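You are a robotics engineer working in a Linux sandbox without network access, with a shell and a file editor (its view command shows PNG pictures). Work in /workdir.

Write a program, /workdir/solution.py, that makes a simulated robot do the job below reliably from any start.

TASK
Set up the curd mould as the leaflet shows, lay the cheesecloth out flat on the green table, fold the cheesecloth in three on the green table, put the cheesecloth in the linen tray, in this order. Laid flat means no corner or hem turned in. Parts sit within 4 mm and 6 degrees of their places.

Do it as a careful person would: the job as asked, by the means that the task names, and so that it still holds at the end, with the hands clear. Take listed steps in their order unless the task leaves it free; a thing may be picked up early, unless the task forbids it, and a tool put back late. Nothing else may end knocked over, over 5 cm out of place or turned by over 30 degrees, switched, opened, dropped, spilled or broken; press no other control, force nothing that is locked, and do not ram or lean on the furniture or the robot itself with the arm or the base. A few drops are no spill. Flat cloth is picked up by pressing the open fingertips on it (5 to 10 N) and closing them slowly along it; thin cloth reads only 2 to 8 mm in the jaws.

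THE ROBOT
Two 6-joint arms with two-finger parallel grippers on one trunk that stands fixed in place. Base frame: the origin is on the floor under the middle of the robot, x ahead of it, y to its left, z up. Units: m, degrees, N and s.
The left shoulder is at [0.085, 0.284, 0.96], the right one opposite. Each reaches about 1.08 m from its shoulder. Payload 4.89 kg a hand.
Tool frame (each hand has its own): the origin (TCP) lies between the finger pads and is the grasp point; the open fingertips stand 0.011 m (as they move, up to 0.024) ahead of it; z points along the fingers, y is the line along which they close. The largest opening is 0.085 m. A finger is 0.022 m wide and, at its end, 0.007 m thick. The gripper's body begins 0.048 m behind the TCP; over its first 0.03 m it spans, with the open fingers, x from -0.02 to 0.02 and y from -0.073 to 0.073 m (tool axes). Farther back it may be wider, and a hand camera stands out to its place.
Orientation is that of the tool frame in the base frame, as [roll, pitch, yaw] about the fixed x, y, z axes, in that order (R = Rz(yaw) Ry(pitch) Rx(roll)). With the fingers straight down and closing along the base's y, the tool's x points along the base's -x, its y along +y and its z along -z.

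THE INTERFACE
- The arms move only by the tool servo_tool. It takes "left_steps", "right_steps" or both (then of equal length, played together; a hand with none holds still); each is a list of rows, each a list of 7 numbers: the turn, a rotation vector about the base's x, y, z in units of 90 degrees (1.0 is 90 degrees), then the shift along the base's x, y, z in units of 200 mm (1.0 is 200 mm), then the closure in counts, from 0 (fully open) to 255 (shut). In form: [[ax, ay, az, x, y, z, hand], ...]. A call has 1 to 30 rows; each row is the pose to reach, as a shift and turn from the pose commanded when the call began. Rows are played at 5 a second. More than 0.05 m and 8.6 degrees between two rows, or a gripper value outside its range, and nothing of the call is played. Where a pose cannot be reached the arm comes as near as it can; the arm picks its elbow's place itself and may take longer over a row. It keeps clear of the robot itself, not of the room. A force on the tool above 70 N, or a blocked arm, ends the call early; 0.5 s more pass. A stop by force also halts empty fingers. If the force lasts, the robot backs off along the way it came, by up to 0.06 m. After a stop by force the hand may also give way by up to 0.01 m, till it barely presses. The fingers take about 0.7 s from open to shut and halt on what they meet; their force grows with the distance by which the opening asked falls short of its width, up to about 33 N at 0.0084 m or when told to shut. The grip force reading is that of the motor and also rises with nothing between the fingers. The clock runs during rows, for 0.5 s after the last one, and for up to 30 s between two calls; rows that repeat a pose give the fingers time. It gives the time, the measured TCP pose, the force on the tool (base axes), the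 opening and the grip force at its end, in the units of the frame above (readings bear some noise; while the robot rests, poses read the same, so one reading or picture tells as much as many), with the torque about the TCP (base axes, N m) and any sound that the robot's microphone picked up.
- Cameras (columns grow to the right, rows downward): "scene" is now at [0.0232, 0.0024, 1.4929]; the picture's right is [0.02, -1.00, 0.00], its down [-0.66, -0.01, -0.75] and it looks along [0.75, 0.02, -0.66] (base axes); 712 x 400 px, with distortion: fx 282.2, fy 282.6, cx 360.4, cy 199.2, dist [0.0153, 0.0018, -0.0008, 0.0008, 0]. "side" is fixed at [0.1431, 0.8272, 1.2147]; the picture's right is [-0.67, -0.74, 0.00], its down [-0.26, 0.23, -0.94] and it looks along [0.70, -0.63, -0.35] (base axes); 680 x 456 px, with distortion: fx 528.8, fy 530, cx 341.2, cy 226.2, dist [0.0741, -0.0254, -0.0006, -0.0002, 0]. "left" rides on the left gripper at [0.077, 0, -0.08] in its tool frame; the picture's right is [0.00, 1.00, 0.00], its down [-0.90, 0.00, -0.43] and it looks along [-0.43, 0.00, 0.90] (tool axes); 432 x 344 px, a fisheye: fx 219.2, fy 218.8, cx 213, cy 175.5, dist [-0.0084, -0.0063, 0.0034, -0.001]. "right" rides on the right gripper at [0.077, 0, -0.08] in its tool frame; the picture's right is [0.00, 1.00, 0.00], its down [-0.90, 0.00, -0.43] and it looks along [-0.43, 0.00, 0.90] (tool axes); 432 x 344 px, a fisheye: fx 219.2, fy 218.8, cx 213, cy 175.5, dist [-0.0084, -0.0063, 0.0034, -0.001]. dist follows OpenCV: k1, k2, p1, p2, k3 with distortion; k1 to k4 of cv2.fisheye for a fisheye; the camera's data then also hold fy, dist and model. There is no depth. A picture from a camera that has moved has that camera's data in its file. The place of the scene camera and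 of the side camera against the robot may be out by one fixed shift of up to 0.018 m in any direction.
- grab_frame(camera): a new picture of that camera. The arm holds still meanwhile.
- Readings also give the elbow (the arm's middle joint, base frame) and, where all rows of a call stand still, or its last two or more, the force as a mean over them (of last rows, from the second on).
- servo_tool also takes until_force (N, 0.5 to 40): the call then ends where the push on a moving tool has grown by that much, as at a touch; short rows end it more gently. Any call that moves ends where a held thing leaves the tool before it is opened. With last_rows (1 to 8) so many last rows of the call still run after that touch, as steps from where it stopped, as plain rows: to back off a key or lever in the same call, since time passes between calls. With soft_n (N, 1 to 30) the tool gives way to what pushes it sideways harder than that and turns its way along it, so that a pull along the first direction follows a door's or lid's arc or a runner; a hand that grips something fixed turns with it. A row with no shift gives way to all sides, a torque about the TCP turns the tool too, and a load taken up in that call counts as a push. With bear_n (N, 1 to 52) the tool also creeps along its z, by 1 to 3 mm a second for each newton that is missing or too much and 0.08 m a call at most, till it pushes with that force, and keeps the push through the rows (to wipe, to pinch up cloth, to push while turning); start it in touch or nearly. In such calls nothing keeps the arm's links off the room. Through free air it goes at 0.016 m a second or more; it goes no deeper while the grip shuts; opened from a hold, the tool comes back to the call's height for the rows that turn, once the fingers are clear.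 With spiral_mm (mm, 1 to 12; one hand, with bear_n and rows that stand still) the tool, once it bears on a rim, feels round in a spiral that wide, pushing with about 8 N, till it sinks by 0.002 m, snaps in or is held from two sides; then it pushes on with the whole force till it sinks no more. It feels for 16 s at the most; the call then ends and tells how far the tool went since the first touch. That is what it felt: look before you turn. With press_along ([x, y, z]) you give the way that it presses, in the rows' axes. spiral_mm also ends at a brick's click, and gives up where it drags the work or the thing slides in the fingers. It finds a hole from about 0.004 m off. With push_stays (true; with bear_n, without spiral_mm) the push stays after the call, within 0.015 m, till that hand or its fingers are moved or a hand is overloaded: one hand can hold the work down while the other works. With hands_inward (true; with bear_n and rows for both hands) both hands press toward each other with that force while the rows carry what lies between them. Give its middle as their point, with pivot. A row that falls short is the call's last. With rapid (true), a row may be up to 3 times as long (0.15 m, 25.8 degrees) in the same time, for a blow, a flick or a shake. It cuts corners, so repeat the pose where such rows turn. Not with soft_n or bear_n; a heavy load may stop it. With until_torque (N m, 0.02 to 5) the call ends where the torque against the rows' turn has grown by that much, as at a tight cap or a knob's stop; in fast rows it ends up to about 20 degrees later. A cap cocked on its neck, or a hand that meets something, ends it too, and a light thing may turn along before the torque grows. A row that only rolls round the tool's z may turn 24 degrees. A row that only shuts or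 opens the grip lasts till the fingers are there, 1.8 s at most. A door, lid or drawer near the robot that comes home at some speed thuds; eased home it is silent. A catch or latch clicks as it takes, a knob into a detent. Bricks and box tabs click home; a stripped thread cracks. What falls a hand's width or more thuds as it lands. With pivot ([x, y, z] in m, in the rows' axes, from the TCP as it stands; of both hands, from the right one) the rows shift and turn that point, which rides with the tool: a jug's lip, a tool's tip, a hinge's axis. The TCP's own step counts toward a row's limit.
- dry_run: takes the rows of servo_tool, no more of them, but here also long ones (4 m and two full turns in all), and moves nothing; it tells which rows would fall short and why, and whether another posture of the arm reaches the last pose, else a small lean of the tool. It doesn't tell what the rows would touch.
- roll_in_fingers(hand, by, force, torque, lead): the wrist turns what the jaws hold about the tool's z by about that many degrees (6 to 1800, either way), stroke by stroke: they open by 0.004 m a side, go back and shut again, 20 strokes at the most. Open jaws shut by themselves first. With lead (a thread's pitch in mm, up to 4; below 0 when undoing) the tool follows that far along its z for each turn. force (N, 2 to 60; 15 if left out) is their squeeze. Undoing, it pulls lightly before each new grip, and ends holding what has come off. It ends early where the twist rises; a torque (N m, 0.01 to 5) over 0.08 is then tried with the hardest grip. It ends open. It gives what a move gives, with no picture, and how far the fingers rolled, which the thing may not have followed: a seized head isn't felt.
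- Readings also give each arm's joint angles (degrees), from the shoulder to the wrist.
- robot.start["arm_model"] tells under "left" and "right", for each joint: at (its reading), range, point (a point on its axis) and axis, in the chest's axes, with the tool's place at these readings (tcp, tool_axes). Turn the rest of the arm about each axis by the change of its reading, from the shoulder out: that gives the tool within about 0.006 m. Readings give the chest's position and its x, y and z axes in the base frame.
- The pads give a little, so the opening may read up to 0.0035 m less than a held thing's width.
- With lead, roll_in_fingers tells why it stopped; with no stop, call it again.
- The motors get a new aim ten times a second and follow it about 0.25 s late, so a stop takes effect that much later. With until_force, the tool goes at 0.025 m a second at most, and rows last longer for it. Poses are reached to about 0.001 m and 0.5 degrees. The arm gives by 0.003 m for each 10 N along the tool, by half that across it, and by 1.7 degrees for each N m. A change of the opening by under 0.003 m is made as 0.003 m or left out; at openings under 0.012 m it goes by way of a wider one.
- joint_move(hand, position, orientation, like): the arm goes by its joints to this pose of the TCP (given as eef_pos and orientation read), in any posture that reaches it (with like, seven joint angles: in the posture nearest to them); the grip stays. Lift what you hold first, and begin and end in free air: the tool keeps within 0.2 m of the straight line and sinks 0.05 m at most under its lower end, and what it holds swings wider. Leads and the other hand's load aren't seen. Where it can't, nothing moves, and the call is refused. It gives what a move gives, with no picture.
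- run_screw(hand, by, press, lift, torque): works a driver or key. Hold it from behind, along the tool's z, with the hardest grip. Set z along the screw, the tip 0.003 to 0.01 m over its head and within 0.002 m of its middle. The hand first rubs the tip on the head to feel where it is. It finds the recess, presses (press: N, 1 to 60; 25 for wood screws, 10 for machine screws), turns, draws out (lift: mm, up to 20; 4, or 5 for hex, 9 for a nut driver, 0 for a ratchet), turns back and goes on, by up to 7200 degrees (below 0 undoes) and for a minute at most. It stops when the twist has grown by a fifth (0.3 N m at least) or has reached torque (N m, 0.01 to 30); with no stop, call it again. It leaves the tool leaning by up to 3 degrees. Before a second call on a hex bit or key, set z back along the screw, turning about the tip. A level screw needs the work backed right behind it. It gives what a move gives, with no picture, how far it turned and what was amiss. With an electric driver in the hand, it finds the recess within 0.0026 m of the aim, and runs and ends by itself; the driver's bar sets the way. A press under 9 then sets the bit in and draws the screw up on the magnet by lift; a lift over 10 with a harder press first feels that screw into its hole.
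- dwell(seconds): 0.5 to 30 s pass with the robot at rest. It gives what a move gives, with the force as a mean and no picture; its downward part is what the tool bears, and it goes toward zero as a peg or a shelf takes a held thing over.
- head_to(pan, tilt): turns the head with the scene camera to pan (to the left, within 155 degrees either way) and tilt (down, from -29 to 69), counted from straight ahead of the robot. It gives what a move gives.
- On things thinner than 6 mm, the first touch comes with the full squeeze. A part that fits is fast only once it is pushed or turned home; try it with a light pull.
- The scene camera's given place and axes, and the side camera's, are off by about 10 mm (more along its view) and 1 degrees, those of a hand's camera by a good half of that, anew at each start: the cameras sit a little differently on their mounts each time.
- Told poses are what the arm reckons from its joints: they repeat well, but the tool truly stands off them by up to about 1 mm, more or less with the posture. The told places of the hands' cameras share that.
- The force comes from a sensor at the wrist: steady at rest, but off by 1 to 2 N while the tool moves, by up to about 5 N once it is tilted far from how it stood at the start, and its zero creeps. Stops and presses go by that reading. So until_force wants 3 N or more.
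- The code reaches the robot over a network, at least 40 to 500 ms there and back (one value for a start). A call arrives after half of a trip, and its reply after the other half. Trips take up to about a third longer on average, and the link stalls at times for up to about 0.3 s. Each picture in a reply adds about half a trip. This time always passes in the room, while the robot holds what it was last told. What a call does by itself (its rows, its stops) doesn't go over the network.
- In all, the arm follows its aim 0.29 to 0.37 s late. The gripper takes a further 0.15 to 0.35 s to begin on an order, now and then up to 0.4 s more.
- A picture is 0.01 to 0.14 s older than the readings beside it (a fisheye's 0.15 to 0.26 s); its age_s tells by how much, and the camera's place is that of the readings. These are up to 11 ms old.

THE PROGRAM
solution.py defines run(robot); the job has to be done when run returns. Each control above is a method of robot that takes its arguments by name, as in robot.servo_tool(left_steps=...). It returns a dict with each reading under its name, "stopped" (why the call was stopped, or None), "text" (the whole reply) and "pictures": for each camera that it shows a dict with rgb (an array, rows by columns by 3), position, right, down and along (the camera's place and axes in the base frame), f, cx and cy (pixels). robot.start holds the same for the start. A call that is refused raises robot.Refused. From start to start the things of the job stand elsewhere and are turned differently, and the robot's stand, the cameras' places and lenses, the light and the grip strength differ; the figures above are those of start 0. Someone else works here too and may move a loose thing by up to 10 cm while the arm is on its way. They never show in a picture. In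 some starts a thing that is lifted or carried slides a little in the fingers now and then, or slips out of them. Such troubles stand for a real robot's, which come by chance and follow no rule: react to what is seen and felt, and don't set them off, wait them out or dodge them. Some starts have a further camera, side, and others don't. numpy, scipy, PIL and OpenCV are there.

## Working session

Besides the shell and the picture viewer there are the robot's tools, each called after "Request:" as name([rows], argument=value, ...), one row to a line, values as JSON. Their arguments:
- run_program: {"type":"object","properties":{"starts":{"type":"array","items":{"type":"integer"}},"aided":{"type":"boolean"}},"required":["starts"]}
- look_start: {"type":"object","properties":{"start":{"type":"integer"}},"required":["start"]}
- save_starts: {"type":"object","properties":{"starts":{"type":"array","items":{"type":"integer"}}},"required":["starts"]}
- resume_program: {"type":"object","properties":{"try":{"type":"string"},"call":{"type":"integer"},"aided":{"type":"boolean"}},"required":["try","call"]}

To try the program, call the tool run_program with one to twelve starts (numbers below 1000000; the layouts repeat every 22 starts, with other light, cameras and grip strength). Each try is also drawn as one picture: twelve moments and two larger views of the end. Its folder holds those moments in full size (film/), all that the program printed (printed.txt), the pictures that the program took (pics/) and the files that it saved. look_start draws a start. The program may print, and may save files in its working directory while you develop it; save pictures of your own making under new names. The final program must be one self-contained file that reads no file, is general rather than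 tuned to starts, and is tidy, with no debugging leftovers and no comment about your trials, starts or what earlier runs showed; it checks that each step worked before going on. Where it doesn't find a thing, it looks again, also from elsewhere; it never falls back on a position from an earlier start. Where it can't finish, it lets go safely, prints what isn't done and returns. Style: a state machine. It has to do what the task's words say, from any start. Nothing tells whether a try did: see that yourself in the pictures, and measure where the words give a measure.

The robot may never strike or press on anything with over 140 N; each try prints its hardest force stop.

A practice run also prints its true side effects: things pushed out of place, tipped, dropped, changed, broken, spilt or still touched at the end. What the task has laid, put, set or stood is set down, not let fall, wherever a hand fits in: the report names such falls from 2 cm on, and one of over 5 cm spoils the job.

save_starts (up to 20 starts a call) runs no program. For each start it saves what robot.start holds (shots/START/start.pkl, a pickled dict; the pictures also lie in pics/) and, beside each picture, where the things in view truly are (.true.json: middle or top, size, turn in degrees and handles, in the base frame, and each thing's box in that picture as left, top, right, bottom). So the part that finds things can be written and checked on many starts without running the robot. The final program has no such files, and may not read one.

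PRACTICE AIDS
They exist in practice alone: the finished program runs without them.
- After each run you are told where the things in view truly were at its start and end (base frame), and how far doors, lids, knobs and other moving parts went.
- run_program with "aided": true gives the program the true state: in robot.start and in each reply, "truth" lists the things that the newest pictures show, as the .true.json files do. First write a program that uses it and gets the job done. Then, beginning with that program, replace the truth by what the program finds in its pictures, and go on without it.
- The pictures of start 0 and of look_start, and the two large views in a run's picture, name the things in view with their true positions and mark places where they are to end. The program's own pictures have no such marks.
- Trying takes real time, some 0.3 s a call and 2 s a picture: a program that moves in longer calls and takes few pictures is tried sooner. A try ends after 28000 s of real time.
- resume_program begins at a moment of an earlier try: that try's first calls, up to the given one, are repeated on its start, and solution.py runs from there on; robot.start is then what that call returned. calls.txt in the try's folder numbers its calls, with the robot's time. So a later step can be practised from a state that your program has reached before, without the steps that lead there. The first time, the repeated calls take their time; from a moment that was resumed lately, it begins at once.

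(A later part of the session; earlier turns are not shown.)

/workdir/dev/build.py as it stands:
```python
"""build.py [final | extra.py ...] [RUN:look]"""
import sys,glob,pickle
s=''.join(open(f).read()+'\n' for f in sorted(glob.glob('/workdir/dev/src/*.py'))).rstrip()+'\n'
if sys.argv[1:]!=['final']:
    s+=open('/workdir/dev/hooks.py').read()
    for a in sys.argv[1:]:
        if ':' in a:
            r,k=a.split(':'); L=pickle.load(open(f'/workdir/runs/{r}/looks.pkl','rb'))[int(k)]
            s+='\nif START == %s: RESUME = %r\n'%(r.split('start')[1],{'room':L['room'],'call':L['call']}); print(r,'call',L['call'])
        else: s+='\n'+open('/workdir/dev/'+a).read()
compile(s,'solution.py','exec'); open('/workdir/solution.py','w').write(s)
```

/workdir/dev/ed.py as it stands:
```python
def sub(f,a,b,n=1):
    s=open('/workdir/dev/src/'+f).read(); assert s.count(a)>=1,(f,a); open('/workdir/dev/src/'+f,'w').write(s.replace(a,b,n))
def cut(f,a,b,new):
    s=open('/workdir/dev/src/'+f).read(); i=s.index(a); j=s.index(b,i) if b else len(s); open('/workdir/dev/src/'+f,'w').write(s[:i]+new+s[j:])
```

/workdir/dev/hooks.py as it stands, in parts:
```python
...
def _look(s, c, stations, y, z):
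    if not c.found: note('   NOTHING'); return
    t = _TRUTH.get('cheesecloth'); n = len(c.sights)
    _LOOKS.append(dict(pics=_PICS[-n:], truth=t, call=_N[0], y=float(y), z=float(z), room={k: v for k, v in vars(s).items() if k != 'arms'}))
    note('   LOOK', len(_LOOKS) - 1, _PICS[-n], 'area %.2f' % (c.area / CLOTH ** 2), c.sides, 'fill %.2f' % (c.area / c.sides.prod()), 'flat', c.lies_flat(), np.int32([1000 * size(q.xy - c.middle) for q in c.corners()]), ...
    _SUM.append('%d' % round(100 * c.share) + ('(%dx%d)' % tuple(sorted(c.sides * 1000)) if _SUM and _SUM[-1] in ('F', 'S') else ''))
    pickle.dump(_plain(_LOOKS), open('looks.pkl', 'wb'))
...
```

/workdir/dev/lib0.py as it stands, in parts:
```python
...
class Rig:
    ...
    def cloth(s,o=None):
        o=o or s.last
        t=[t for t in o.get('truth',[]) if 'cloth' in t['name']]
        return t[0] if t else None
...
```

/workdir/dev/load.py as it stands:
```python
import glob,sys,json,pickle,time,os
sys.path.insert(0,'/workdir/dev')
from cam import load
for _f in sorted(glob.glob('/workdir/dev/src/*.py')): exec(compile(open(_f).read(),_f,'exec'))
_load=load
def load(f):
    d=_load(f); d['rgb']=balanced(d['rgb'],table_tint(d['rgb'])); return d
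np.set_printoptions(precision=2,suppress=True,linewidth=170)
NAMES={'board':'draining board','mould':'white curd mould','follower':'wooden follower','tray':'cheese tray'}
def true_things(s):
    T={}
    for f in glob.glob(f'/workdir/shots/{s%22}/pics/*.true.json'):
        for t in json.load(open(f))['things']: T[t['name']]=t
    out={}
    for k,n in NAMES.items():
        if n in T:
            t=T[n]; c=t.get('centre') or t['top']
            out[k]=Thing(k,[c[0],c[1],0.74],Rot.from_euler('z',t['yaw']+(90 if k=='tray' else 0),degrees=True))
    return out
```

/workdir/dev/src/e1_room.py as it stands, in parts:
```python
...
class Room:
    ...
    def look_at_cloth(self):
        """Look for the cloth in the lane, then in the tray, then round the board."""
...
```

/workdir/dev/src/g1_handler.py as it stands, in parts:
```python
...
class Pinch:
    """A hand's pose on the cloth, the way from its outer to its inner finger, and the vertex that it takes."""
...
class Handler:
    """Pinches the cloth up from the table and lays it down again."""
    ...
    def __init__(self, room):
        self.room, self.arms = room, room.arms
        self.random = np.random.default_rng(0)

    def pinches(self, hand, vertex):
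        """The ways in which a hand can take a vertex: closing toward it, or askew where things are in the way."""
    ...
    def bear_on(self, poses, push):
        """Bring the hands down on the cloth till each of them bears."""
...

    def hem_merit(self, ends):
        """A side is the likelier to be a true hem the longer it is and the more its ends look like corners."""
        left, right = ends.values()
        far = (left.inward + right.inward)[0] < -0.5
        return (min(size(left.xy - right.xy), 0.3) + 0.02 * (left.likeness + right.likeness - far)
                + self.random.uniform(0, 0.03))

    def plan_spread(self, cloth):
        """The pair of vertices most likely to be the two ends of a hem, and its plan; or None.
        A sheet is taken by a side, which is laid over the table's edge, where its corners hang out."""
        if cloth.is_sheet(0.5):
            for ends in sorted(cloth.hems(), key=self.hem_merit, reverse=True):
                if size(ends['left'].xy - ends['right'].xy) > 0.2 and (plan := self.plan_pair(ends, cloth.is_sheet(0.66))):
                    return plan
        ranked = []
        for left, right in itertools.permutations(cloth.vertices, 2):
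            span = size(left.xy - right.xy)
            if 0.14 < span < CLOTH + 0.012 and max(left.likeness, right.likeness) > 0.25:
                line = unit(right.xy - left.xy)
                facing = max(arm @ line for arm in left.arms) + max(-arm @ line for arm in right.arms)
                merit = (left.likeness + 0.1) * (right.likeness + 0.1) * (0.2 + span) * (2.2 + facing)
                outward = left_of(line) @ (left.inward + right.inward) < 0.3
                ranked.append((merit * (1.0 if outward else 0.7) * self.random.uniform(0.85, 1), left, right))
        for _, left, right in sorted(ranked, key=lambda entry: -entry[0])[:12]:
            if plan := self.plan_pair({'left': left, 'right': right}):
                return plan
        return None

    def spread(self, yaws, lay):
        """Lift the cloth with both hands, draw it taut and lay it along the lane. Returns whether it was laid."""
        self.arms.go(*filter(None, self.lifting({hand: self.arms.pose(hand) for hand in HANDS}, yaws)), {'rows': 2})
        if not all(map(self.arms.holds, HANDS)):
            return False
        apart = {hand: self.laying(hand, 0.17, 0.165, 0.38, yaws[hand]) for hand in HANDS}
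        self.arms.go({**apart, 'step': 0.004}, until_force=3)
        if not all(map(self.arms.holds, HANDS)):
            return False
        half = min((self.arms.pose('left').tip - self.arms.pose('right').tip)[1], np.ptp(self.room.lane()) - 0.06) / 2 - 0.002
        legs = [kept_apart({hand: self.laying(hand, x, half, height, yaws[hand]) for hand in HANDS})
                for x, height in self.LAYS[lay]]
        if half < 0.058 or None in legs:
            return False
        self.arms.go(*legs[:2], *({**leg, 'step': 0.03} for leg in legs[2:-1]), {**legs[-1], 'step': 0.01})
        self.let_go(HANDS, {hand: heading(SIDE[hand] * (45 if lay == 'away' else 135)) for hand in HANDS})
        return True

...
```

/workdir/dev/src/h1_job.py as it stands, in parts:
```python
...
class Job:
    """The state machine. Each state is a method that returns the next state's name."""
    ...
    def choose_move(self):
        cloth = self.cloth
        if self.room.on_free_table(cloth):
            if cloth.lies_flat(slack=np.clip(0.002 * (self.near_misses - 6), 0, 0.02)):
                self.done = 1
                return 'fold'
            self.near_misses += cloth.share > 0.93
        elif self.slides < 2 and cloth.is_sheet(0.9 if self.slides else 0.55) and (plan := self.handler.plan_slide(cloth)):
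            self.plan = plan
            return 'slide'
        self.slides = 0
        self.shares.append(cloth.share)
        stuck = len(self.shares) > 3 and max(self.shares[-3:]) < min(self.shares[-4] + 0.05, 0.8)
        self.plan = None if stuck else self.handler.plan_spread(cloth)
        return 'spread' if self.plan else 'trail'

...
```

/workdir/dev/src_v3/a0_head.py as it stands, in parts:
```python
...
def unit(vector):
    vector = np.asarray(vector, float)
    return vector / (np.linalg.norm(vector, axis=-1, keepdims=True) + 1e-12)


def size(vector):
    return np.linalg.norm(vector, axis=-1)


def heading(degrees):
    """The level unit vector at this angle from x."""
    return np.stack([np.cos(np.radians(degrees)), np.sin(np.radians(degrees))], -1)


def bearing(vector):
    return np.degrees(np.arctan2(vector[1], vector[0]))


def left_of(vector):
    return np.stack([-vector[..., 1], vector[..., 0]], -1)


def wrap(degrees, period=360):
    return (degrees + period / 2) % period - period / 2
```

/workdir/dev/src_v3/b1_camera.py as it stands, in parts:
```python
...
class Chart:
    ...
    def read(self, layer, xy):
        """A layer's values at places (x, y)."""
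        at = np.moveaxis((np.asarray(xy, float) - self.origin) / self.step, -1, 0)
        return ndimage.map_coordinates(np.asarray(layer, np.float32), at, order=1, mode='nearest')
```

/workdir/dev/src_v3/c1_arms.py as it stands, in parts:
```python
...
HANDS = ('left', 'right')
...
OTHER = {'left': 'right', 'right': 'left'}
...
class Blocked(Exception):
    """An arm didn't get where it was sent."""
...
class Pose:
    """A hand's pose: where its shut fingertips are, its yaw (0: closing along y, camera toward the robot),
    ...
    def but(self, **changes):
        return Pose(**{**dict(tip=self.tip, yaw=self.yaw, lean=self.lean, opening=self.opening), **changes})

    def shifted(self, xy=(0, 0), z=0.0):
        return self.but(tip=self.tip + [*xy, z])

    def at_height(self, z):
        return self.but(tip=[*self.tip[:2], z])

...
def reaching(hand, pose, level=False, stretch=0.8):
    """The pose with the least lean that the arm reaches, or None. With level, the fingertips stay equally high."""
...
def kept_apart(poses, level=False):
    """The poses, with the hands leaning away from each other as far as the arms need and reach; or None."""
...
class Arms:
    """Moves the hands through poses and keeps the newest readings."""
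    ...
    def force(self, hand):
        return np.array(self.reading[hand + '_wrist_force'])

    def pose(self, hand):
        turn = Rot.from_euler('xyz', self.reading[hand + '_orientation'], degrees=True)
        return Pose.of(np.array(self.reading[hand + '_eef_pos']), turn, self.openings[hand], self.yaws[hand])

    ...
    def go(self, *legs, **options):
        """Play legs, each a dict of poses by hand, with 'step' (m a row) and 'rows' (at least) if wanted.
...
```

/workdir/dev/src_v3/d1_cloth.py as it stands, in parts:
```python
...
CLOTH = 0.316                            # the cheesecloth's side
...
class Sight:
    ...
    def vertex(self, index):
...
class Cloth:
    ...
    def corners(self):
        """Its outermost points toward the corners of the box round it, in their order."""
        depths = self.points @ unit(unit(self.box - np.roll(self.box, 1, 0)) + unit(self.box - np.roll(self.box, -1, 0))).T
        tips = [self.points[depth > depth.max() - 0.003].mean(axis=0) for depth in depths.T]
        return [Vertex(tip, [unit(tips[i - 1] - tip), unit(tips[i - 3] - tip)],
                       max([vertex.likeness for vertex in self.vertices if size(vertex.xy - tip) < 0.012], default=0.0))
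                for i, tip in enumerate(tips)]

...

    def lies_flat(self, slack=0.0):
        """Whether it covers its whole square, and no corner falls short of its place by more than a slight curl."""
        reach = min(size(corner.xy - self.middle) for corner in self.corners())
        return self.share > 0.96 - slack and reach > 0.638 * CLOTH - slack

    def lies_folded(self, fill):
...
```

```bash
cd /workdir; cat > /tmp/e.py <<'EOF'
exec(open('/workdir/dev/ed.py').read())
sub('d1_cloth.py','''    def lies_flat(self, slack=0.0):
        """Whether it covers its whole square, and no corner falls short of its place by more than a slight curl."""
        reach = min(size(corner.xy - self.middle) for corner in self.corners())
        return self.share > 0.96 - slack and reach > 0.638 * CLOTH - slack
''','''    def flaw(self, corner):
        """Above 0 where a corner is turned in: it falls short of its place, or its tip is blunt."""
        outward = unit(corner.xy - self.middle)
        depths = self.points @ outward
        breadth = np.ptp(self.points[depths > depths.max() - 0.008] @ left_of(outward))
        return max(0.641 * CLOTH - size(corner.xy - self.middle), (breadth - 0.039) / 4)

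    def lies_flat(self, slack=0.0):
        """Whether it covers its whole square, with no corner turned in."""
        return self.share > 0.96 - slack and max(map(self.flaw, self.corners())) < slack
''')
cut('g1_handler.py','    def hem_merit(','    def plan_spread(','''    def hem_merit(self, cloth, ends):
        """A side is the likelier to be a true hem the longer it is and the more its ends look like corners.
        On a sheet that is all but flat, a turned corner is taken if it hung free the last time, else left free."""
        left, right = ends.values()
        far = (left.inward + right.inward)[0] < -0.5
        merit = min(size(left.xy - right.xy), 0.3) + 0.02 * (left.likeness + right.likeness - far)
        for corner in (left, right):
            if cloth.share > 0.91 and cloth.flaw(corner) > 0:
                merit += -0.03 if (corner.inward[0] < 0) == (self.last_lay == 'away') else 0.08
        return merit + self.random.uniform(0, 0.03)

''')
sub('g1_handler.py',"key=self.hem_merit, reverse=True)","key=lambda ends: -self.hem_merit(cloth, ends))")
sub('g1_handler.py',"""        self.random = np.random.default_rng(0)
""","""        self.random = np.random.default_rng(0)
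        self.last_lay = None
""")
sub('g1_handler.py',"""        self.arms.go(*legs[:2], *(""","""        self.last_lay = lay
        self.arms.go(*legs[:2], *(""")
sub('h1_job.py',"np.clip(0.002 * (self.near_misses - 6), 0, 0.02)","np.clip(0.0015 * (self.near_misses - 10), 0, 0.025)")
sub('h1_job.py',"cloth.share > 0.93","cloth.share > 0.92")
EOF
python /tmp/e.py; cat > dev/x11.py <<'EOF'
CAP = 1000
Job.fold = lambda job: 'finish'
EOF
python - <<'EOF'
s=open('/workdir/dev/hooks.py').read()
s=s.replace("""    _SUM.append('%d' % round(100 * c.share) +""","""    _SUM.append('%d' % round(100 * c.share) + (''.join('fn'[int(q.inward[0] > 0)] + '%d' % (1000 * c.flaw(q)) for q in c.corners() if c.flaw(q) > 0) if c.share > 0.9 else '') +""")
open('/workdir/dev/hooks.py','w').write(s)
EOF
python dev/build.py x11.py 041_start314:7 041_start319:5
```

```text
041_start314 call 198
041_start319 call 169
```

Request:
resume_program(try="041_start319", call=169, aided=true)

```text
start 319: the program ran to its end; ended at 808 s after 200 calls; force stops 0; side effects: none; picture: runs/044_start319/film.png
truly, at the start (base frame, m): draining board middle [0.745, 0.308, 0.753], turned -97.0 degrees; white curd mould middle [0.862, 0.515, 0.769], turned -90.0 degrees; wooden follower middle [0.689, 0.489, 0.762], turned 34.0 degrees; cheesecloth middle [0.908, 0.031, 0.766], its own corners [[0.875, 0.059, 0.741], [0.913, -0.052, 0.741], [0.851, 0.03, 0.749], [0.899, 0.14, 0.741]], 18% lying open; green table top [0.875, 0.05, 0.74], turned -90.0 degrees; cheese tray top [0.825, -0.3, 0.746], turned -90.0 degrees; linen tray middle [0.825, -0.3, 0.755], turned -90.0 degrees
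truly, at the end (base frame, m): draining board middle [0.745, 0.308, 0.753], turned -97.0 degrees; white curd mould middle [0.746, 0.308, 0.787], turned -89.0 degrees; wooden follower middle [0.746, 0.308, 0.818], turned 28.0 degrees; cheesecloth middle [0.763, 0.024, 0.742], its own corners [[0.924, 0.176, 0.741], [0.862, -0.098, 0.741], [0.614, -0.127, 0.745], [0.618, 0.166, 0.741]], 92% lying open; green table top [0.875, 0.05, 0.74], turned -90.0 degrees; cheese tray top [0.825, -0.3, 0.746], turned -90.0 degrees; linen tray middle [0.825, -0.3, 0.755], turned -90.0 degrees
Not done: the cheesecloth laid flat
Not done: the cheesecloth folded in three
Not done: the cheesecloth in the tray
92n1f20 [c1+ c0+] O 71 > 93n22 [c0+ c3+] O 70 > 93f16 [c1+ c2+] E 89 [c0+ c3+] O 74 > 91n1f19 [c3+ c2+] O 69 > 90 [c3+ c2+] O 74 > 92n8f23 TIMECAP | done 0 real 1009
```

```bash
cd /workdir; python dev/looks.py 044_start319:0,2,4,5,7,9,11 480 4
```

```text
(no output)
```

View /workdir/v/a.png

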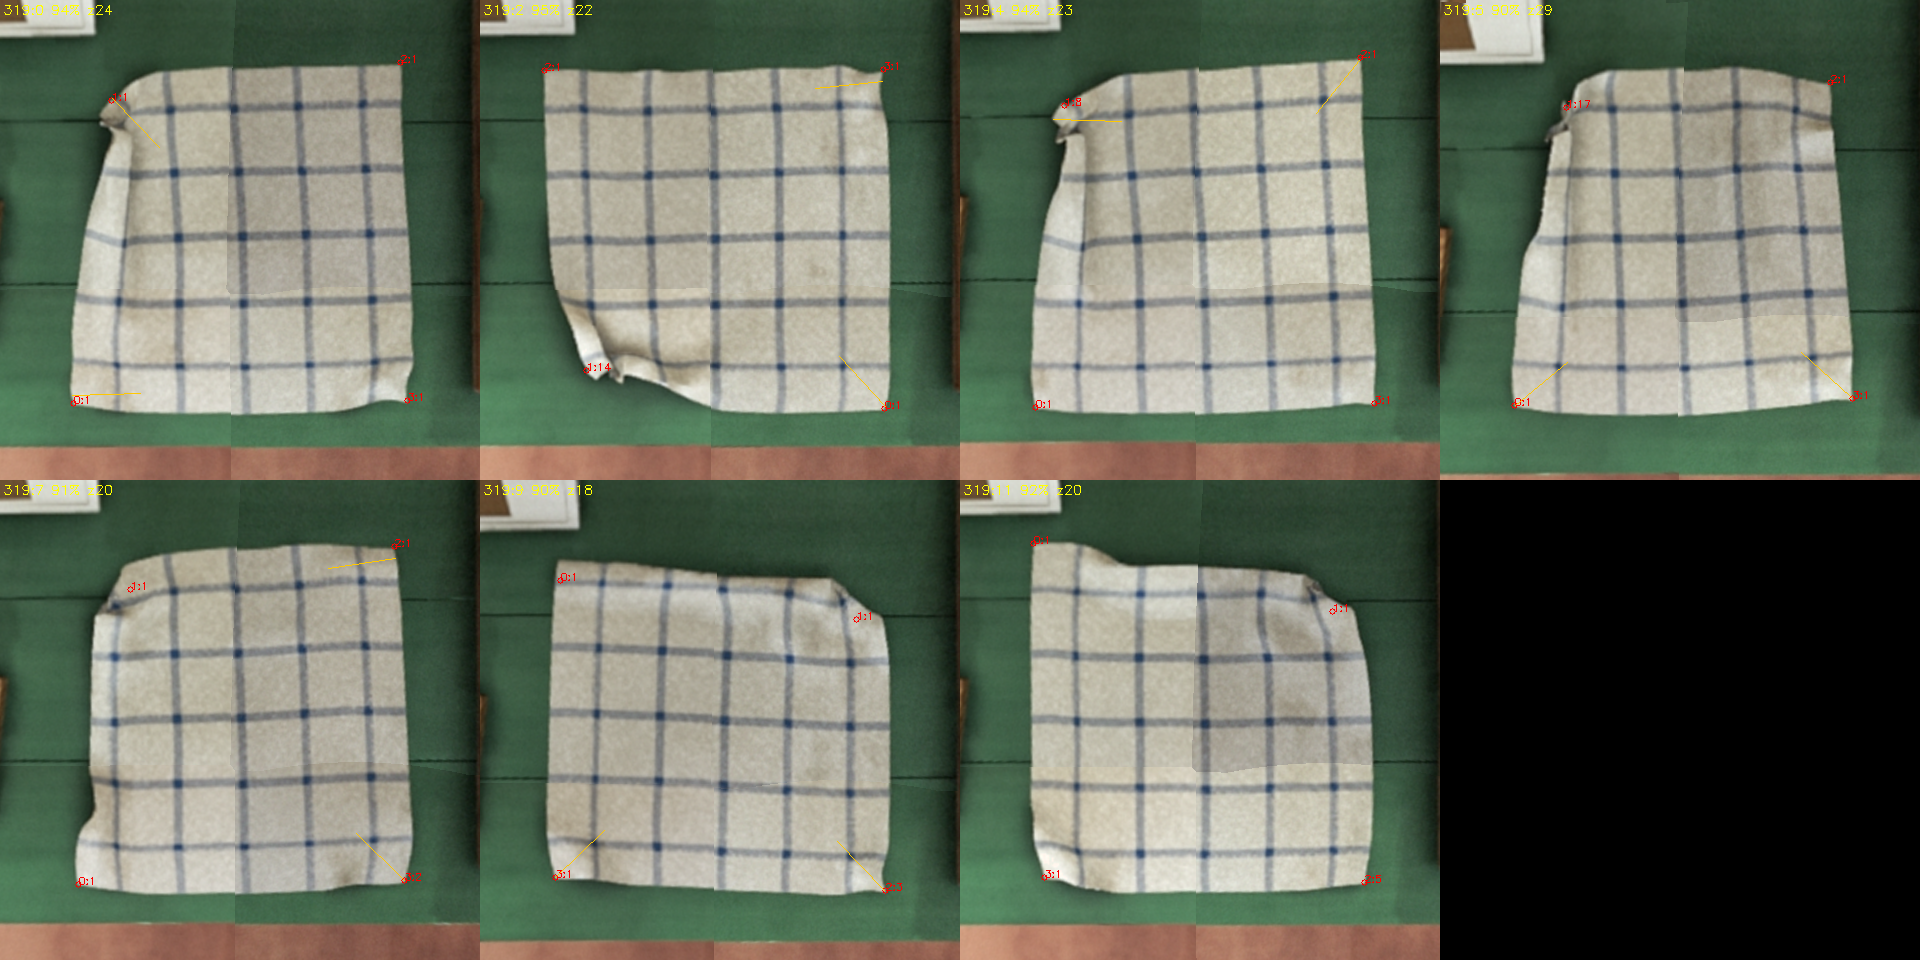

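```bash
cd /workdir; cat > dev/x10.py <<'EOF'
def smooth(self, cloth, corner, inn=0.033, start=0.012, force=4, end=0.74, skew=0):
    out = heading(bearing(corner.xy - cloth.middle) + skew)
    hand = 'left' if (corner.xy - cloth.middle)[1] > 0 else 'right'
    yaw = wrap(bearing(out) + 90, 180)
    def at(hand, xy, o): return reaching(hand, Pose([*xy, self.room.level], yaw, opening=o), level=True)
    hold = at(OTHER[hand], corner.xy - 0.2 * out, 0.04)
    way = [kept_apart({hand: at(hand, xy, 0.025), OTHER[hand]: hold}, True) for xy in
           (corner.xy - start * out, corner.xy - (start + inn) * out, corner.xy + (end * CLOTH - size(corner.xy - cloth.middle)) * out)]
    push = dict(bear_n=force, press_along=[0, 0, -1])
    self.bear_on(way[0], push)
    self.arms.go(*({**{h: poses[h].at_height(self.arms.pose(h).tip[2]) for h in HANDS}, 'step': 0.008} for poses in way[1:]), **push)
    self.arms.go({h: self.arms.pose(h).shifted(z=0.06) for h in HANDS})
    if max(size(self.arms.force(h)) for h in HANDS) > 4: raise Blocked('stuck')
VARIANTS = [dict(inn=0.001, start=0.05), dict(force=7), dict(force=7, skew=40, inn=0.001, start=0.05)]
def main(job):
    job.mould_set = job.seated = True
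    cloth = job.room.look_at_cloth()
    place = max(cloth.corners(), key=cloth.flaw).xy
    for v in VARIANTS:
        corner = min(cloth.corners(), key=lambda c: size(c.xy - place))
        smooth(job.handler, cloth, corner, **v)
        cloth = job.room.look_at_cloth()
        _SUM.append(str(np.int32([1000 * size(q.xy - cloth.middle) for q in cloth.corners()])))
        if cloth.share < 0.8: break
EOF
python dev/build.py x10.py 041_start314:7 041_start319:5
```

```text
041_start314 call 198
041_start319 call 169
```

Request:
resume_program(try="041_start319", call=169, aided=true)

```text
start 319: the program ran to its end; ended at 384 s after 9 calls; force stops 0; side effects: none; picture: runs/045_start319/film.png
truly, at the start (base frame, m): draining board middle [0.745, 0.308, 0.753], turned -97.0 degrees; white curd mould middle [0.862, 0.515, 0.769], turned -90.0 degrees; wooden follower middle [0.689, 0.489, 0.762], turned 34.0 degrees; cheesecloth middle [0.908, 0.031, 0.766], its own corners [[0.875, 0.059, 0.741], [0.913, -0.052, 0.741], [0.851, 0.03, 0.749], [0.899, 0.14, 0.741]], 18% lying open; green table top [0.875, 0.05, 0.74], turned -90.0 degrees; cheese tray top [0.825, -0.3, 0.746], turned -90.0 degrees; linen tray middle [0.825, -0.3, 0.755], turned -90.0 degrees
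truly, at the end (base frame, m): draining board middle [0.745, 0.308, 0.753], turned -97.0 degrees; white curd mould middle [0.746, 0.308, 0.787], turned -89.0 degrees; wooden follower middle [0.746, 0.308, 0.818], turned 28.0 degrees; cheesecloth middle [0.765, 0.019, 0.742], its own corners [[0.615, 0.171, 0.741], [0.892, 0.136, 0.741], [0.927, -0.129, 0.741], [0.617, -0.135, 0.741]], 94% lying open; green table top [0.875, 0.05, 0.74], turned -90.0 degrees; cheese tray top [0.825, -0.3, 0.746], turned -90.0 degrees; linen tray middle [0.825, -0.3, 0.755], turned -90.0 degrees; leaflet middle [1.045, 0.363, 0.873], turned -89.0 degrees
92n1f20 EXC AttributeError("'NoneType' object has no attribute 'items'") | done 0 real 26
```

Request:
resume_program(try="041_start314", call=198, aided=true)

```text
start 314: the program ran to its end; ended at 456 s after 27 calls; force stops 0; side effects: yd cheese cloth is still touched; picture: runs/046_start314/film.png
truly, at the start (base frame, m): draining board middle [0.82, 0.232, 0.753], turned 97.0 degrees; white curd mould middle [0.868, 0.405, 0.769], turned 63.0 degrees; wooden follower middle [0.722, 0.391, 0.762], turned 154.0 degrees; cheesecloth middle [0.903, -0.052, 0.77], its own corners [[0.861, -0.022, 0.741], [0.869, -0.131, 0.741], [0.837, -0.041, 0.765], [0.945, 0.034, 0.74]], 19% lying open; green table top [0.875, 0.0, 0.74], turned -90.0 degrees; cheese tray top [0.825, -0.35, 0.746], turned -90.0 degrees
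truly, at the end (base frame, m): draining board middle [0.82, 0.232, 0.753], turned 97.0 degrees; white curd mould middle [0.821, 0.231, 0.787], turned 64.0 degrees; wooden follower middle [0.821, 0.23, 0.818], turned 154.0 degrees; cheesecloth middle [0.81, 0.007, 0.741], its own corners [[0.948, -0.143, 0.741], [0.947, 0.135, 0.741], [0.673, 0.154, 0.741], [0.651, -0.134, 0.754]], 93% lying open; green table top [0.875, 0.0, 0.74], turned -90.0 degrees; cheese tray top [0.825, -0.35, 0.746], turned -90.0 degrees; leaflet middle [1.064, 0.43, 0.873], turned -90.0 degrees; linen tray middle [0.825, -0.35, 0.755], turned -90.0 degrees
99f3 94f1f3n2 [210 201 206 200] EXC TypeError("'NoneType' object is not subscriptable") | done 0 real 104
```

```bash
cd /workdir; python dev/looks.py 045_start319: 046_start314: 440 4; grep -h bear_n runs/045_start319/log.txt runs/046_start314/log.txt | cut -c1-150
```

```text
#210 t=430 r=38 n5 bear_n L [0.8595, 0.0641, 0.7668] F[-1.5, 0.1, 5.0] w0.0275 g0 R [0.7617, -0.0505, 0.7644] F[-0.8, -0.6, 2.2] w0.0397 g0 
#211 t=432 r=44 n5 bear_n L [0.8593, 0.0639, 0.7668] F[-1.6, 0.0, 5.1] w0.0275 g0 R [0.7617, -0.0505, 0.7643] F[-1.0, -0.8, 3.5] w0.0397 g0 
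#212 t=436 r=60 n12 bear_n L [0.9225, 0.1216, 0.7651] F[-2.2, -2.0, 4.3] w0.0275 g0 R [0.7584, -0.0462, 0.7635] F[0.0, -0.1, 2.7] w0.0397 g0 
#225 t=456 r=104 n5 bear_n L [0.9465, 0.1443, 0.7653] F[-1.2, 0.7, 7.3] w0.0280 g1 R [0.8153, 0.0098, 0.7634] F[-2.4, -1.0, 9.0] w0.0400 g2 
```

View /workdir/v/a.png

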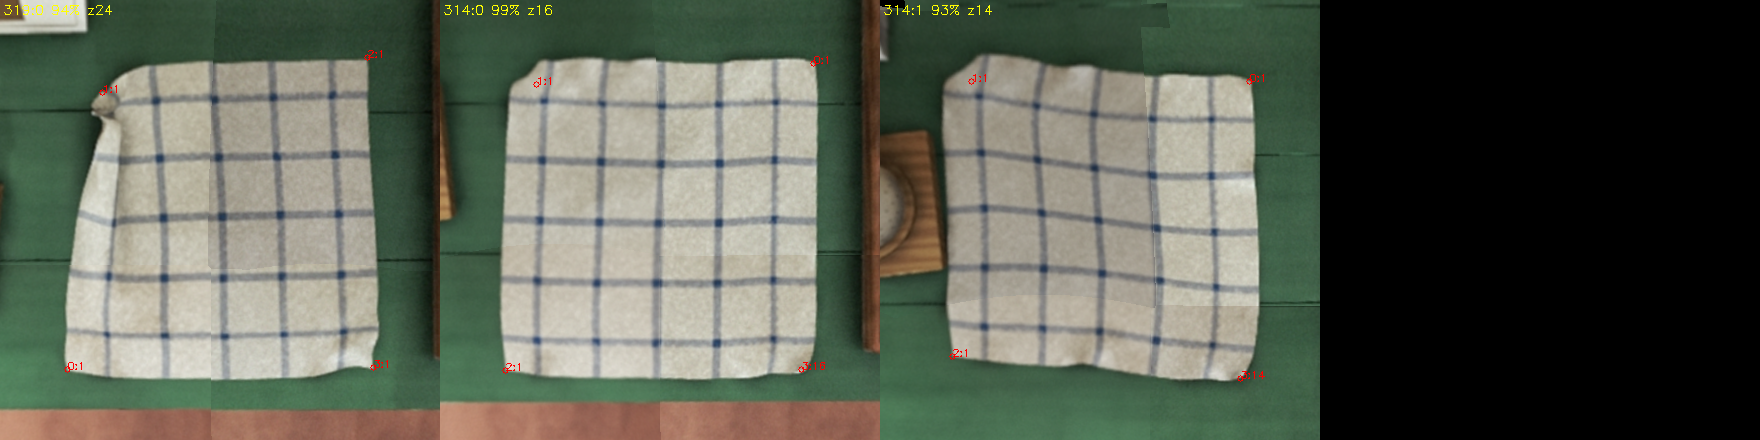

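```bash
cd /workdir; cat > dev/x12.py <<'EOF'
CAP = 800
Job.fold = lambda job: 'finish'
_pinches = Handler.pinches; _ps = Handler.plan_spread
def plan_spread(self, cloth):
    self.cloth = cloth; self.small = False
    self.par = (self.random.uniform(0.034, 0.044), self.random.uniform(-0.006, 0.006))
    return _ps(self, cloth)
def pinches(self, hand, vertex):
    c = self.cloth
    small = c.share > 0.86 and c.flaw(vertex) > 0.002
    for p in _pinches(self, hand, vertex):
        if small:
            self.small = True
            mid = vertex.xy + self.par[1] * p.inward
            p = Pinch(p.pose.but(tip=[*mid, p.pose.tip[2]], opening=self.par[0]), p.inward, p.vertex)
        yield p
def hem_merit(self, cloth, ends):
    left, right = ends.values()
    far = (left.inward + right.inward)[0] < -0.5
    merit = min(size(left.xy - right.xy), 0.3) + 0.02 * (left.likeness + right.likeness - far)
    return merit + 0.1 * (cloth.share > 0.86) * sum(cloth.flaw(c) > 0.002 for c in (left, right)) + self.random.uniform(0, 0.03)
Handler.pinches, Handler.plan_spread, Handler.hem_merit = pinches, plan_spread, hem_merit
_go = Arms.go
def go(self, *legs, **o):
    if o.get('until_force') == 3 and _J[0].handler.small: o['until_force'] = 8; _SUM.append('tug%d,%d' % tuple(1000 * x for x in _J[0].handler.par))
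    return _go(self, *legs, **o)
Arms.go = go; _J = []; _main = main
def main(job): _J.append(job); _main(job)
EOF
python dev/build.py x12.py 041_start314:7 041_start319:5
```

```text
041_start314 call 198
041_start319 call 169
```

Request:
resume_program(try="041_start319", call=169, aided=true)

```text
start 319: the program ran to its end; ended at 645 s after 112 calls; force stops 0; side effects: none; picture: runs/047_start319/film.png
truly, at the start (base frame, m): draining board middle [0.745, 0.308, 0.753], turned -97.0 degrees; white curd mould middle [0.862, 0.515, 0.769], turned -90.0 degrees; wooden follower middle [0.689, 0.489, 0.762], turned 34.0 degrees; cheesecloth middle [0.908, 0.031, 0.766], its own corners [[0.875, 0.059, 0.741], [0.913, -0.052, 0.741], [0.851, 0.03, 0.749], [0.899, 0.14, 0.741]], 18% lying open; green table top [0.875, 0.05, 0.74], turned -90.0 degrees; cheese tray top [0.825, -0.3, 0.746], turned -90.0 degrees; linen tray middle [0.825, -0.3, 0.755], turned -90.0 degrees
truly, at the end (base frame, m): draining board middle [0.745, 0.308, 0.753], turned -97.0 degrees; white curd mould middle [0.746, 0.308, 0.787], turned -89.0 degrees; wooden follower middle [0.746, 0.308, 0.818], turned 28.0 degrees; cheesecloth middle [0.766, 0.012, 0.754], its own corners [[0.66, 0.02, 0.741], [0.745, 0.012, 0.757], [0.909, 0.016, 0.741], [0.887, 0.031, 0.742]], 31% lying open; green table top [0.875, 0.05, 0.74], turned -90.0 degrees; cheese tray top [0.825, -0.3, 0.746], turned -90.0 degrees; linen tray middle [0.825, -0.3, 0.755], turned -90.0 degrees
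Not done: the cheesecloth laid flat
Not done: the cheesecloth folded in three
Not done: the cheesecloth in the tray
92n1f20 [c1- c0+] 89 [c3+ c2+] fail T 27 [x+] T 27 [c3+ x+] E 28 [x+] T 37 [x+] T TIMECAP | done 0 real 841
```

Request:
resume_program(try="041_start314", call=198, aided=true)

```text
start 314: the program ran to its end; ended at 524 s after 58 calls; force stops 0; side effects: none; picture: runs/048_start314/film.png
truly, at the start (base frame, m): draining board middle [0.82, 0.232, 0.753], turned 97.0 degrees; white curd mould middle [0.868, 0.405, 0.769], turned 63.0 degrees; wooden follower middle [0.722, 0.391, 0.762], turned 154.0 degrees; cheesecloth middle [0.903, -0.052, 0.77], its own corners [[0.861, -0.022, 0.741], [0.869, -0.131, 0.741], [0.837, -0.041, 0.765], [0.945, 0.034, 0.74]], 19% lying open; green table top [0.875, 0.0, 0.74], turned -90.0 degrees; cheese tray top [0.825, -0.35, 0.746], turned -90.0 degrees
truly, at the end (base frame, m): draining board middle [0.82, 0.232, 0.753], turned 97.0 degrees; white curd mould middle [0.821, 0.231, 0.787], turned 64.0 degrees; wooden follower middle [0.821, 0.23, 0.818], turned 154.0 degrees; cheesecloth middle [0.759, -0.037, 0.741], its own corners [[0.922, 0.112, 0.741], [0.61, 0.118, 0.741], [0.6, -0.181, 0.743], [0.897, -0.193, 0.75]], 99% lying open; green table top [0.875, 0.0, 0.74], turned -90.0 degrees; cheese tray top [0.825, -0.35, 0.746], turned -90.0 degrees; linen tray middle [0.825, -0.35, 0.755], turned -90.0 degrees
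Not done: the cheesecloth folded in three
Not done: the cheesecloth in the tray
99f3 [c1- c2+] 92n9f3 [c1+ c2+] tug40,2 O 73 > 99 | done 1 real 276
```

```bash
cd /workdir; python dev/looks.py 047_start319: 048_start314: 330 6; grep -h until_force runs/047_start319/log.txt runs/048_start314/log.txt | cut -c1-150
```

```text
#240 t=539 r=488 n22 until_force L [0.7505, 0.1321, 1.1443] F[0.0, -2.1, 0.3] w0.0021 g33 R [0.7503, -0.09, 1.1445] F[1.0, 2.3, -0.8] w0.0024 g6 stopp
#229 t=471 r=148 n12 until_force L [0.7496, 0.1196, 1.1442] F[-0.7, -4.7, -1.0] w0.0019 g4 R [0.7504, -0.2081, 1.1441] F[-1.0, 4.7, 0.4] w0.0019 g25 
```

View /workdir/v/a.png

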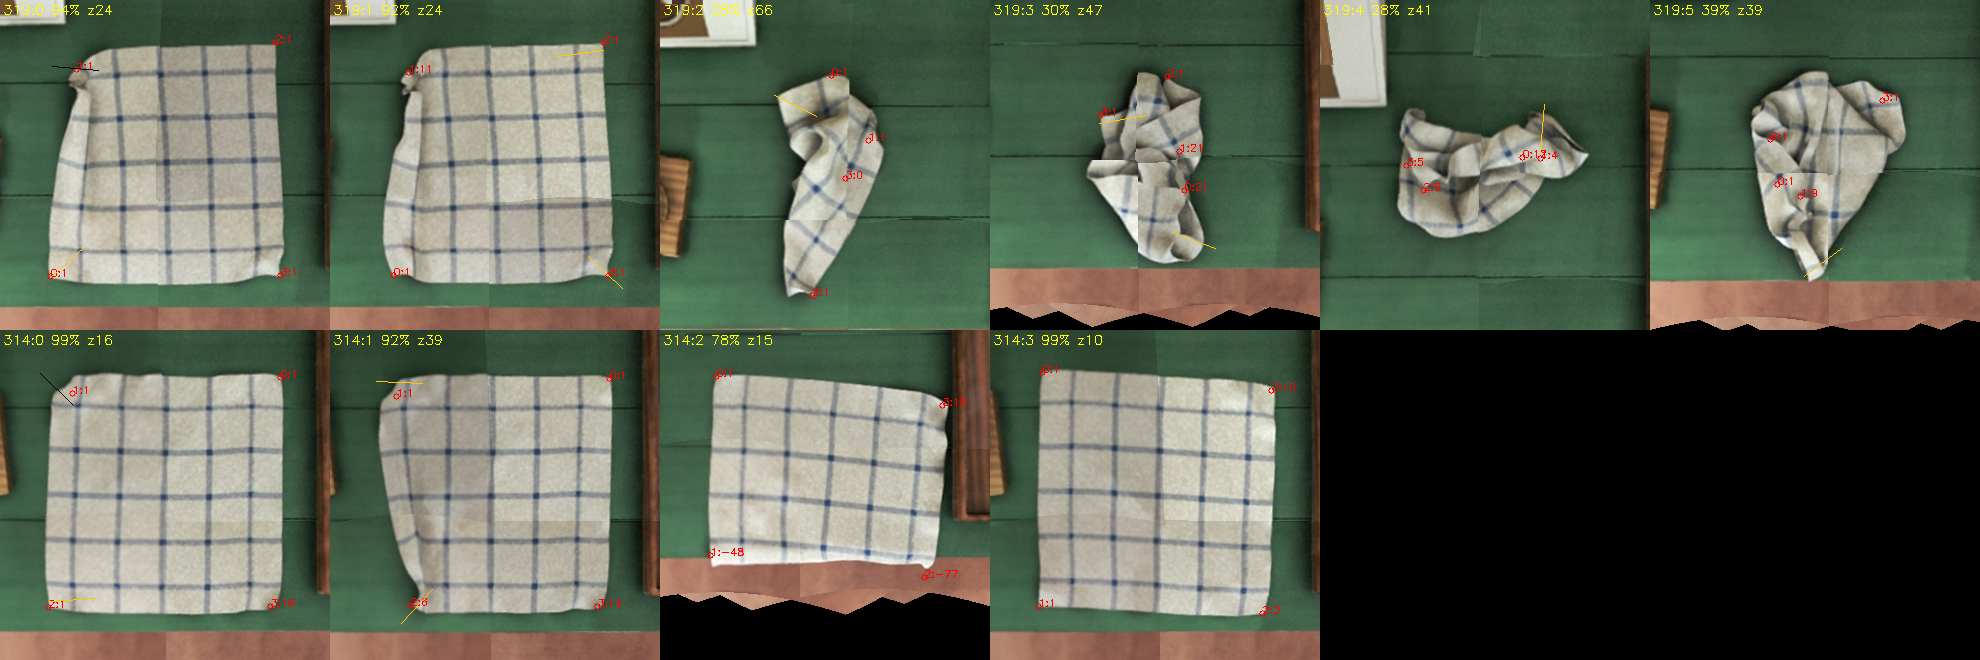

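```bash
cd /workdir; sed -n '/LOOK 0/,/LOOK 2/p' runs/047_start319/log.txt | grep -v "w0.08" | cut -c1-200 | head -30;  sed -n '/LOOK 0/,/LOOK 2/p' runs/048_start314/log.txt | grep -v "w0.08" | cut -c1-200 | head -24; python - <<'EOF'
import cv2,numpy as np,pickle
L=pickle.load(open('/workdir/runs/047_start319/looks.pkl','rb'))
T=[]
for k in (0,1):
    im=cv2.imread('/workdir/runs/047_start319/pics/'+L[k]['pics'][0]); T.append(cv2.resize(im[60:240,150:350],None,fx=4,fy=4,interpolation=cv2.INTER_CUBIC))
cv2.imwrite('/workdir/v/a.png',np.hstack(T))
EOF
```

```text
   LOOK 0 210_left.png area 0.92 [0.318 0.317] fill 0.92 flat False [214 201 213 182] folded False (0.94, 0.764, [[0.615, 0.171, 0.741], [0.892, 0.136, 0.741], [0.927, -0.129, 0.741], [0.617, -0.135, 
== choose_move
== spread
#179 t=388 r=31 n15  L [0.894, 0.1375, 0.8348] F[0.0, 0.3, 0.7] w0.0399 g0 R [0.6345, 0.1467, 0.8345] F[1.1, 0.5, -0.4] w0.0616 g0 
#180 t=390 r=34 n4  L [0.894, 0.1377, 0.772] F[-0.1, 0.1, 0.3] w0.0399 g0 R [0.6348, 0.1467, 0.7722] F[0.7, 0.1, -0.8] w0.0616 g0 
#181 t=392 r=42 n5 bear_n L [0.8944, 0.1372, 0.7639] F[-1.9, 0.1, 8.7] w0.0403 g1 R [0.6351, 0.1467, 0.7596] F[-0.5, -1.1, 7.1] w0.0623 g2 
#182 t=396 r=57 n12 bear_n L [0.8927, 0.1181, 0.7656] F[0.3, 1.9, 5.9] w0.0000 g26 R [0.6554, 0.1248, 0.7657] F[-1.2, 1.6, 8.3] w0.0021 g32 
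#183 t=398 r=66 n4  L [0.8921, 0.1183, 0.7873] F[-0.1, 0.3, 0.0] w0.0000 g27 R [0.6555, 0.124, 0.7864] F[0.3, 0.3, -1.3] w0.0021 g33 
   PINCH ['right'] left [0.893 0.138] yaw -5 lean 2 c1(0.89,0.14 h0 a103 l0.00) right [0.635 0.148] yaw 42 lean 2 c0(0.62,0.17 h0 a82 l0.29)
#184 t=402 r=75 n9  L [0.8921, 0.118, 0.8771] F[0.0, 0.2, 0.1] w0.0549 g0 R [0.6552, 0.1237, 0.8759] F[0.4, 0.6, -1.0] w0.0549 g0 
== check_cloth
   LOOK 1 226_left.png area 0.89 [0.318 0.307] fill 0.92 flat False [202 198 210 182] folded False (0.92, 0.764, [[0.617, 0.155, 0.741], [0.887, 0.135, 0.751], [0.928, -0.125, 0.741], [0.617, -0.132, 
== choose_move
== spread
#194 t=420 r=105 n15  L [0.6212, -0.128, 0.8353] F[0.2, 0.4, 0.8] w0.0399 g0 R [0.9111, -0.0956, 0.8342] F[0.6, 0.3, -0.7] w0.0616 g0 
#195 t=422 r=107 n4  L [0.6206, -0.127, 0.7717] F[-0.1, 0.2, 0.5] w0.0399 g0 R [0.9124, -0.0949, 0.7732] F[0.6, 0.6, -0.1] w0.0616 g0 
#196 t=424 r=111 n5 bear_n L [0.6205, -0.1276, 0.7637] F[-1.1, 1.8, 8.1] w0.0403 g1 R [0.9124, -0.0946, 0.7601] F[-0.1, 0.4, 5.4] w0.0623 g2 
#197 t=427 r=121 n12 bear_n L [0.6348, -0.1139, 0.7657] F[-1.0, -1.1, 7.6] w0.0018 g33 R [0.9087, -0.0643, 0.7661] F[-0.3, -2.0, 7.8] w0.0021 g32 
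#198 t=429 r=126 n4  L [0.6343, -0.1129, 0.7869] F[0.6, 0.2, 0.0] w0.0018 g33 R [0.9076, -0.0645, 0.7864] F[0.6, 0.4, -1.0] w0.0021 g32 
   PINCH ['left', 'right'] left [ 0.621 -0.128] yaw -44 lean 2 c3(0.62,-0.13 h0 a89 l0.16) right [ 0.913 -0.095] yaw 8 lean 4 c2(0.92,-0.12 h0 a87 l0.78)
#199 t=435 r=146 n21  L [0.7504, 0.141, 1.1443] F[0.0, -0.1, 0.2] w0.0010 g33 R [0.7499, -0.0988, 1.1443] F[1.1, 0.8, -0.7] w0.0021 g32 
   SPREAD False over
#200 t=438 r=159 n9  L [0.7502, 0.2103, 1.1948] F[0.3, 0.1, -0.1] w0.0353 g0 
#202 t=447 r=184 n13  R [1.0015, -0.0468, 1.2135] F[-0.7, -0.3, -5.5] w0.0021 g32 
#203 t=453 r=207 n24  R [0.6302, 0.0712, 0.7745] F[0.6, 1.0, -0.6] w0.0021 g32 
#204 t=456 r=212 n9  R [0.617, 0.0708, 0.8643] F[0.5, 0.9, -0.9] w0.0542 g0 
== check_cloth
   LOOK 2 249_left.png area 0.27 [0.295 0.141] fill 0.65 flat False [167 159 108 124] folded False (0.29, 0.806, [[0.912, 0.05, 0.741], [0.826, 0.001, 0.741], [0.619, 0.075, 0.741], [0.776, 0.031, 0.7
   LOOK 0 240_left.png area 0.99 [0.322 0.317] fill 0.97 flat False [213 207 217 199] folded False (0.99, 0.756, [[0.915, -0.198, 0.741], [0.894, 0.079, 0.741], [0.608, 0.11, 0.741], [0.609, -0.186, 0
== choose_move
== spread
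#208 t=427 r=27 n12  L [0.8992, 0.0997, 0.8344] F[0.0, -0.2, -0.6] w0.0400 g0 R [0.619, 0.0778, 0.8336] F[-0.7, -0.9, 0.3] w0.0616 g0 
#209 t=428 r=30 n4  L [0.8991, 0.0998, 0.7714] F[0.0, 0.4, -0.5] w0.0400 g0 R [0.6184, 0.0778, 0.7717] F[-0.8, -0.3, 0.2] w0.0616 g0 
#210 t=430 r=35 n5 bear_n L [0.8997, 0.0994, 0.7637] F[-1.4, 1.6, 7.4] w0.0403 g1 R [0.6184, 0.0782, 0.7596] F[-1.4, -0.7, 4.0] w0.0616 g1 
#211 t=434 r=47 n12 bear_n L [0.8862, 0.0847, 0.7654] F[1.8, 0.8, 6.0] w0.0000 g21 R [0.6208, 0.0475, 0.7654] F[0.7, -1.0, 7.1] w0.0024 g10 
#212 t=436 r=56 n4  L [0.8851, 0.0847, 0.786] F[-0.3, 0.0, -1.1] w0.0000 g21 R [0.6201, 0.047, 0.7863] F[-1.1, -0.7, -0.8] w0.0024 g10 
   PINCH ['right'] left [0.899 0.1  ] yaw -44 lean 0 c1(0.90,0.10 h0 a95 l0.00) right [0.618 0.078] yaw 4 lean 0 c2(0.61,0.11 h0 a88 l0.31)
#213 t=439 r=63 n9  L [0.8849, 0.0846, 0.8757] F[0.0, -0.2, -0.8] w0.0547 g0 R [0.6205, 0.0469, 0.8766] F[-1.0, -0.8, -0.4] w0.0544 g0 
== check_cloth
   LOOK 1 256_left.png area 0.92 [0.319 0.312] fill 0.92 flat False [193 203 205 199] folded False (0.92, 0.779, [[0.914, -0.202, 0.741], [0.891, 0.081, 0.741], [0.612, 0.063, 0.746], [0.61, -0.186, 0
== choose_move
== spread
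#223 t=454 r=87 n11  L [0.9065, 0.0776, 0.8345] F[-0.5, 0.3, -0.1] w0.0397 g0 R [0.6111, 0.0549, 0.834] F[-1.0, 0.0, -0.1] w0.0403 g0 
#224 t=456 r=91 n4  L [0.9072, 0.0776, 0.771] F[-0.8, -0.2, -0.3] w0.0397 g0 R [0.6109, 0.0548, 0.7709] F[-0.7, -0.3, 0.2] w0.0403 g0 
#225 t=458 r=96 n5 bear_n L [0.9076, 0.0771, 0.7639] F[0.1, -0.9, 6.9] w0.0403 g1 R [0.6118, 0.0544, 0.7628] F[-1.8, -2.4, 9.7] w0.0413 g1 
#226 t=461 r=114 n12 bear_n L [0.907, 0.058, 0.7665] F[-1.2, 1.8, 7.3] w0.0096 g24 R [0.6262, 0.0428, 0.7654] F[-2.3, 0.7, 7.0] w0.0019 g26 
#227 t=463 r=121 n4  L [0.9062, 0.0575, 0.7867] F[-0.2, 0.2, -1.5] w0.0019 g4 R [0.6259, 0.0414, 0.7869] F[-1.1, -0.9, -0.8] w0.0019 g25 
   PINCH ['left', 'right'] left [0.909 0.078] yaw -2 lean 6 c1(0.91,0.08 h0 a86 l0.00) right [0.611 0.055] yaw 48 lean 0 c2(0.61,0.06 h0 a94 l0.33)
#228 t=468 r=137 n19  L [0.7501, 0.0763, 1.1433] F[0.2, 0.1, -1.1] w0.0019 g4 R [0.75, -0.1635, 1.1434] F[-1.3, -0.2, -0.6] w0.0019 g26 
#229 t=471 r=148 n12 until_force L [0.7496, 0.1196, 1.1442] F[-0.7, -4.7, -1.0] w0.0019 g4 R [0.7504, -0.2081, 1.1441] F[-1.0, 4.7, 0.4] w0.0019 g25 
#230 t=478 r=175 n29  L [0.5685, 0.1189, 0.7681] F[-0.4, -3.6, -0.2] w0.0019 g3 R [0.5677, -0.2068, 0.7683] F[-1.0, 2.9, 0.9] w0.0019 g26 
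#231 t=481 r=185 n9  L [0.5504, 0.1375, 0.8579] F[0.3, 0.6, -1.0] w0.0552 g0 R [0.5507, -0.2245, 0.8577] F[-1.1, -0.2, -1.0] w0.0547 g0 
```

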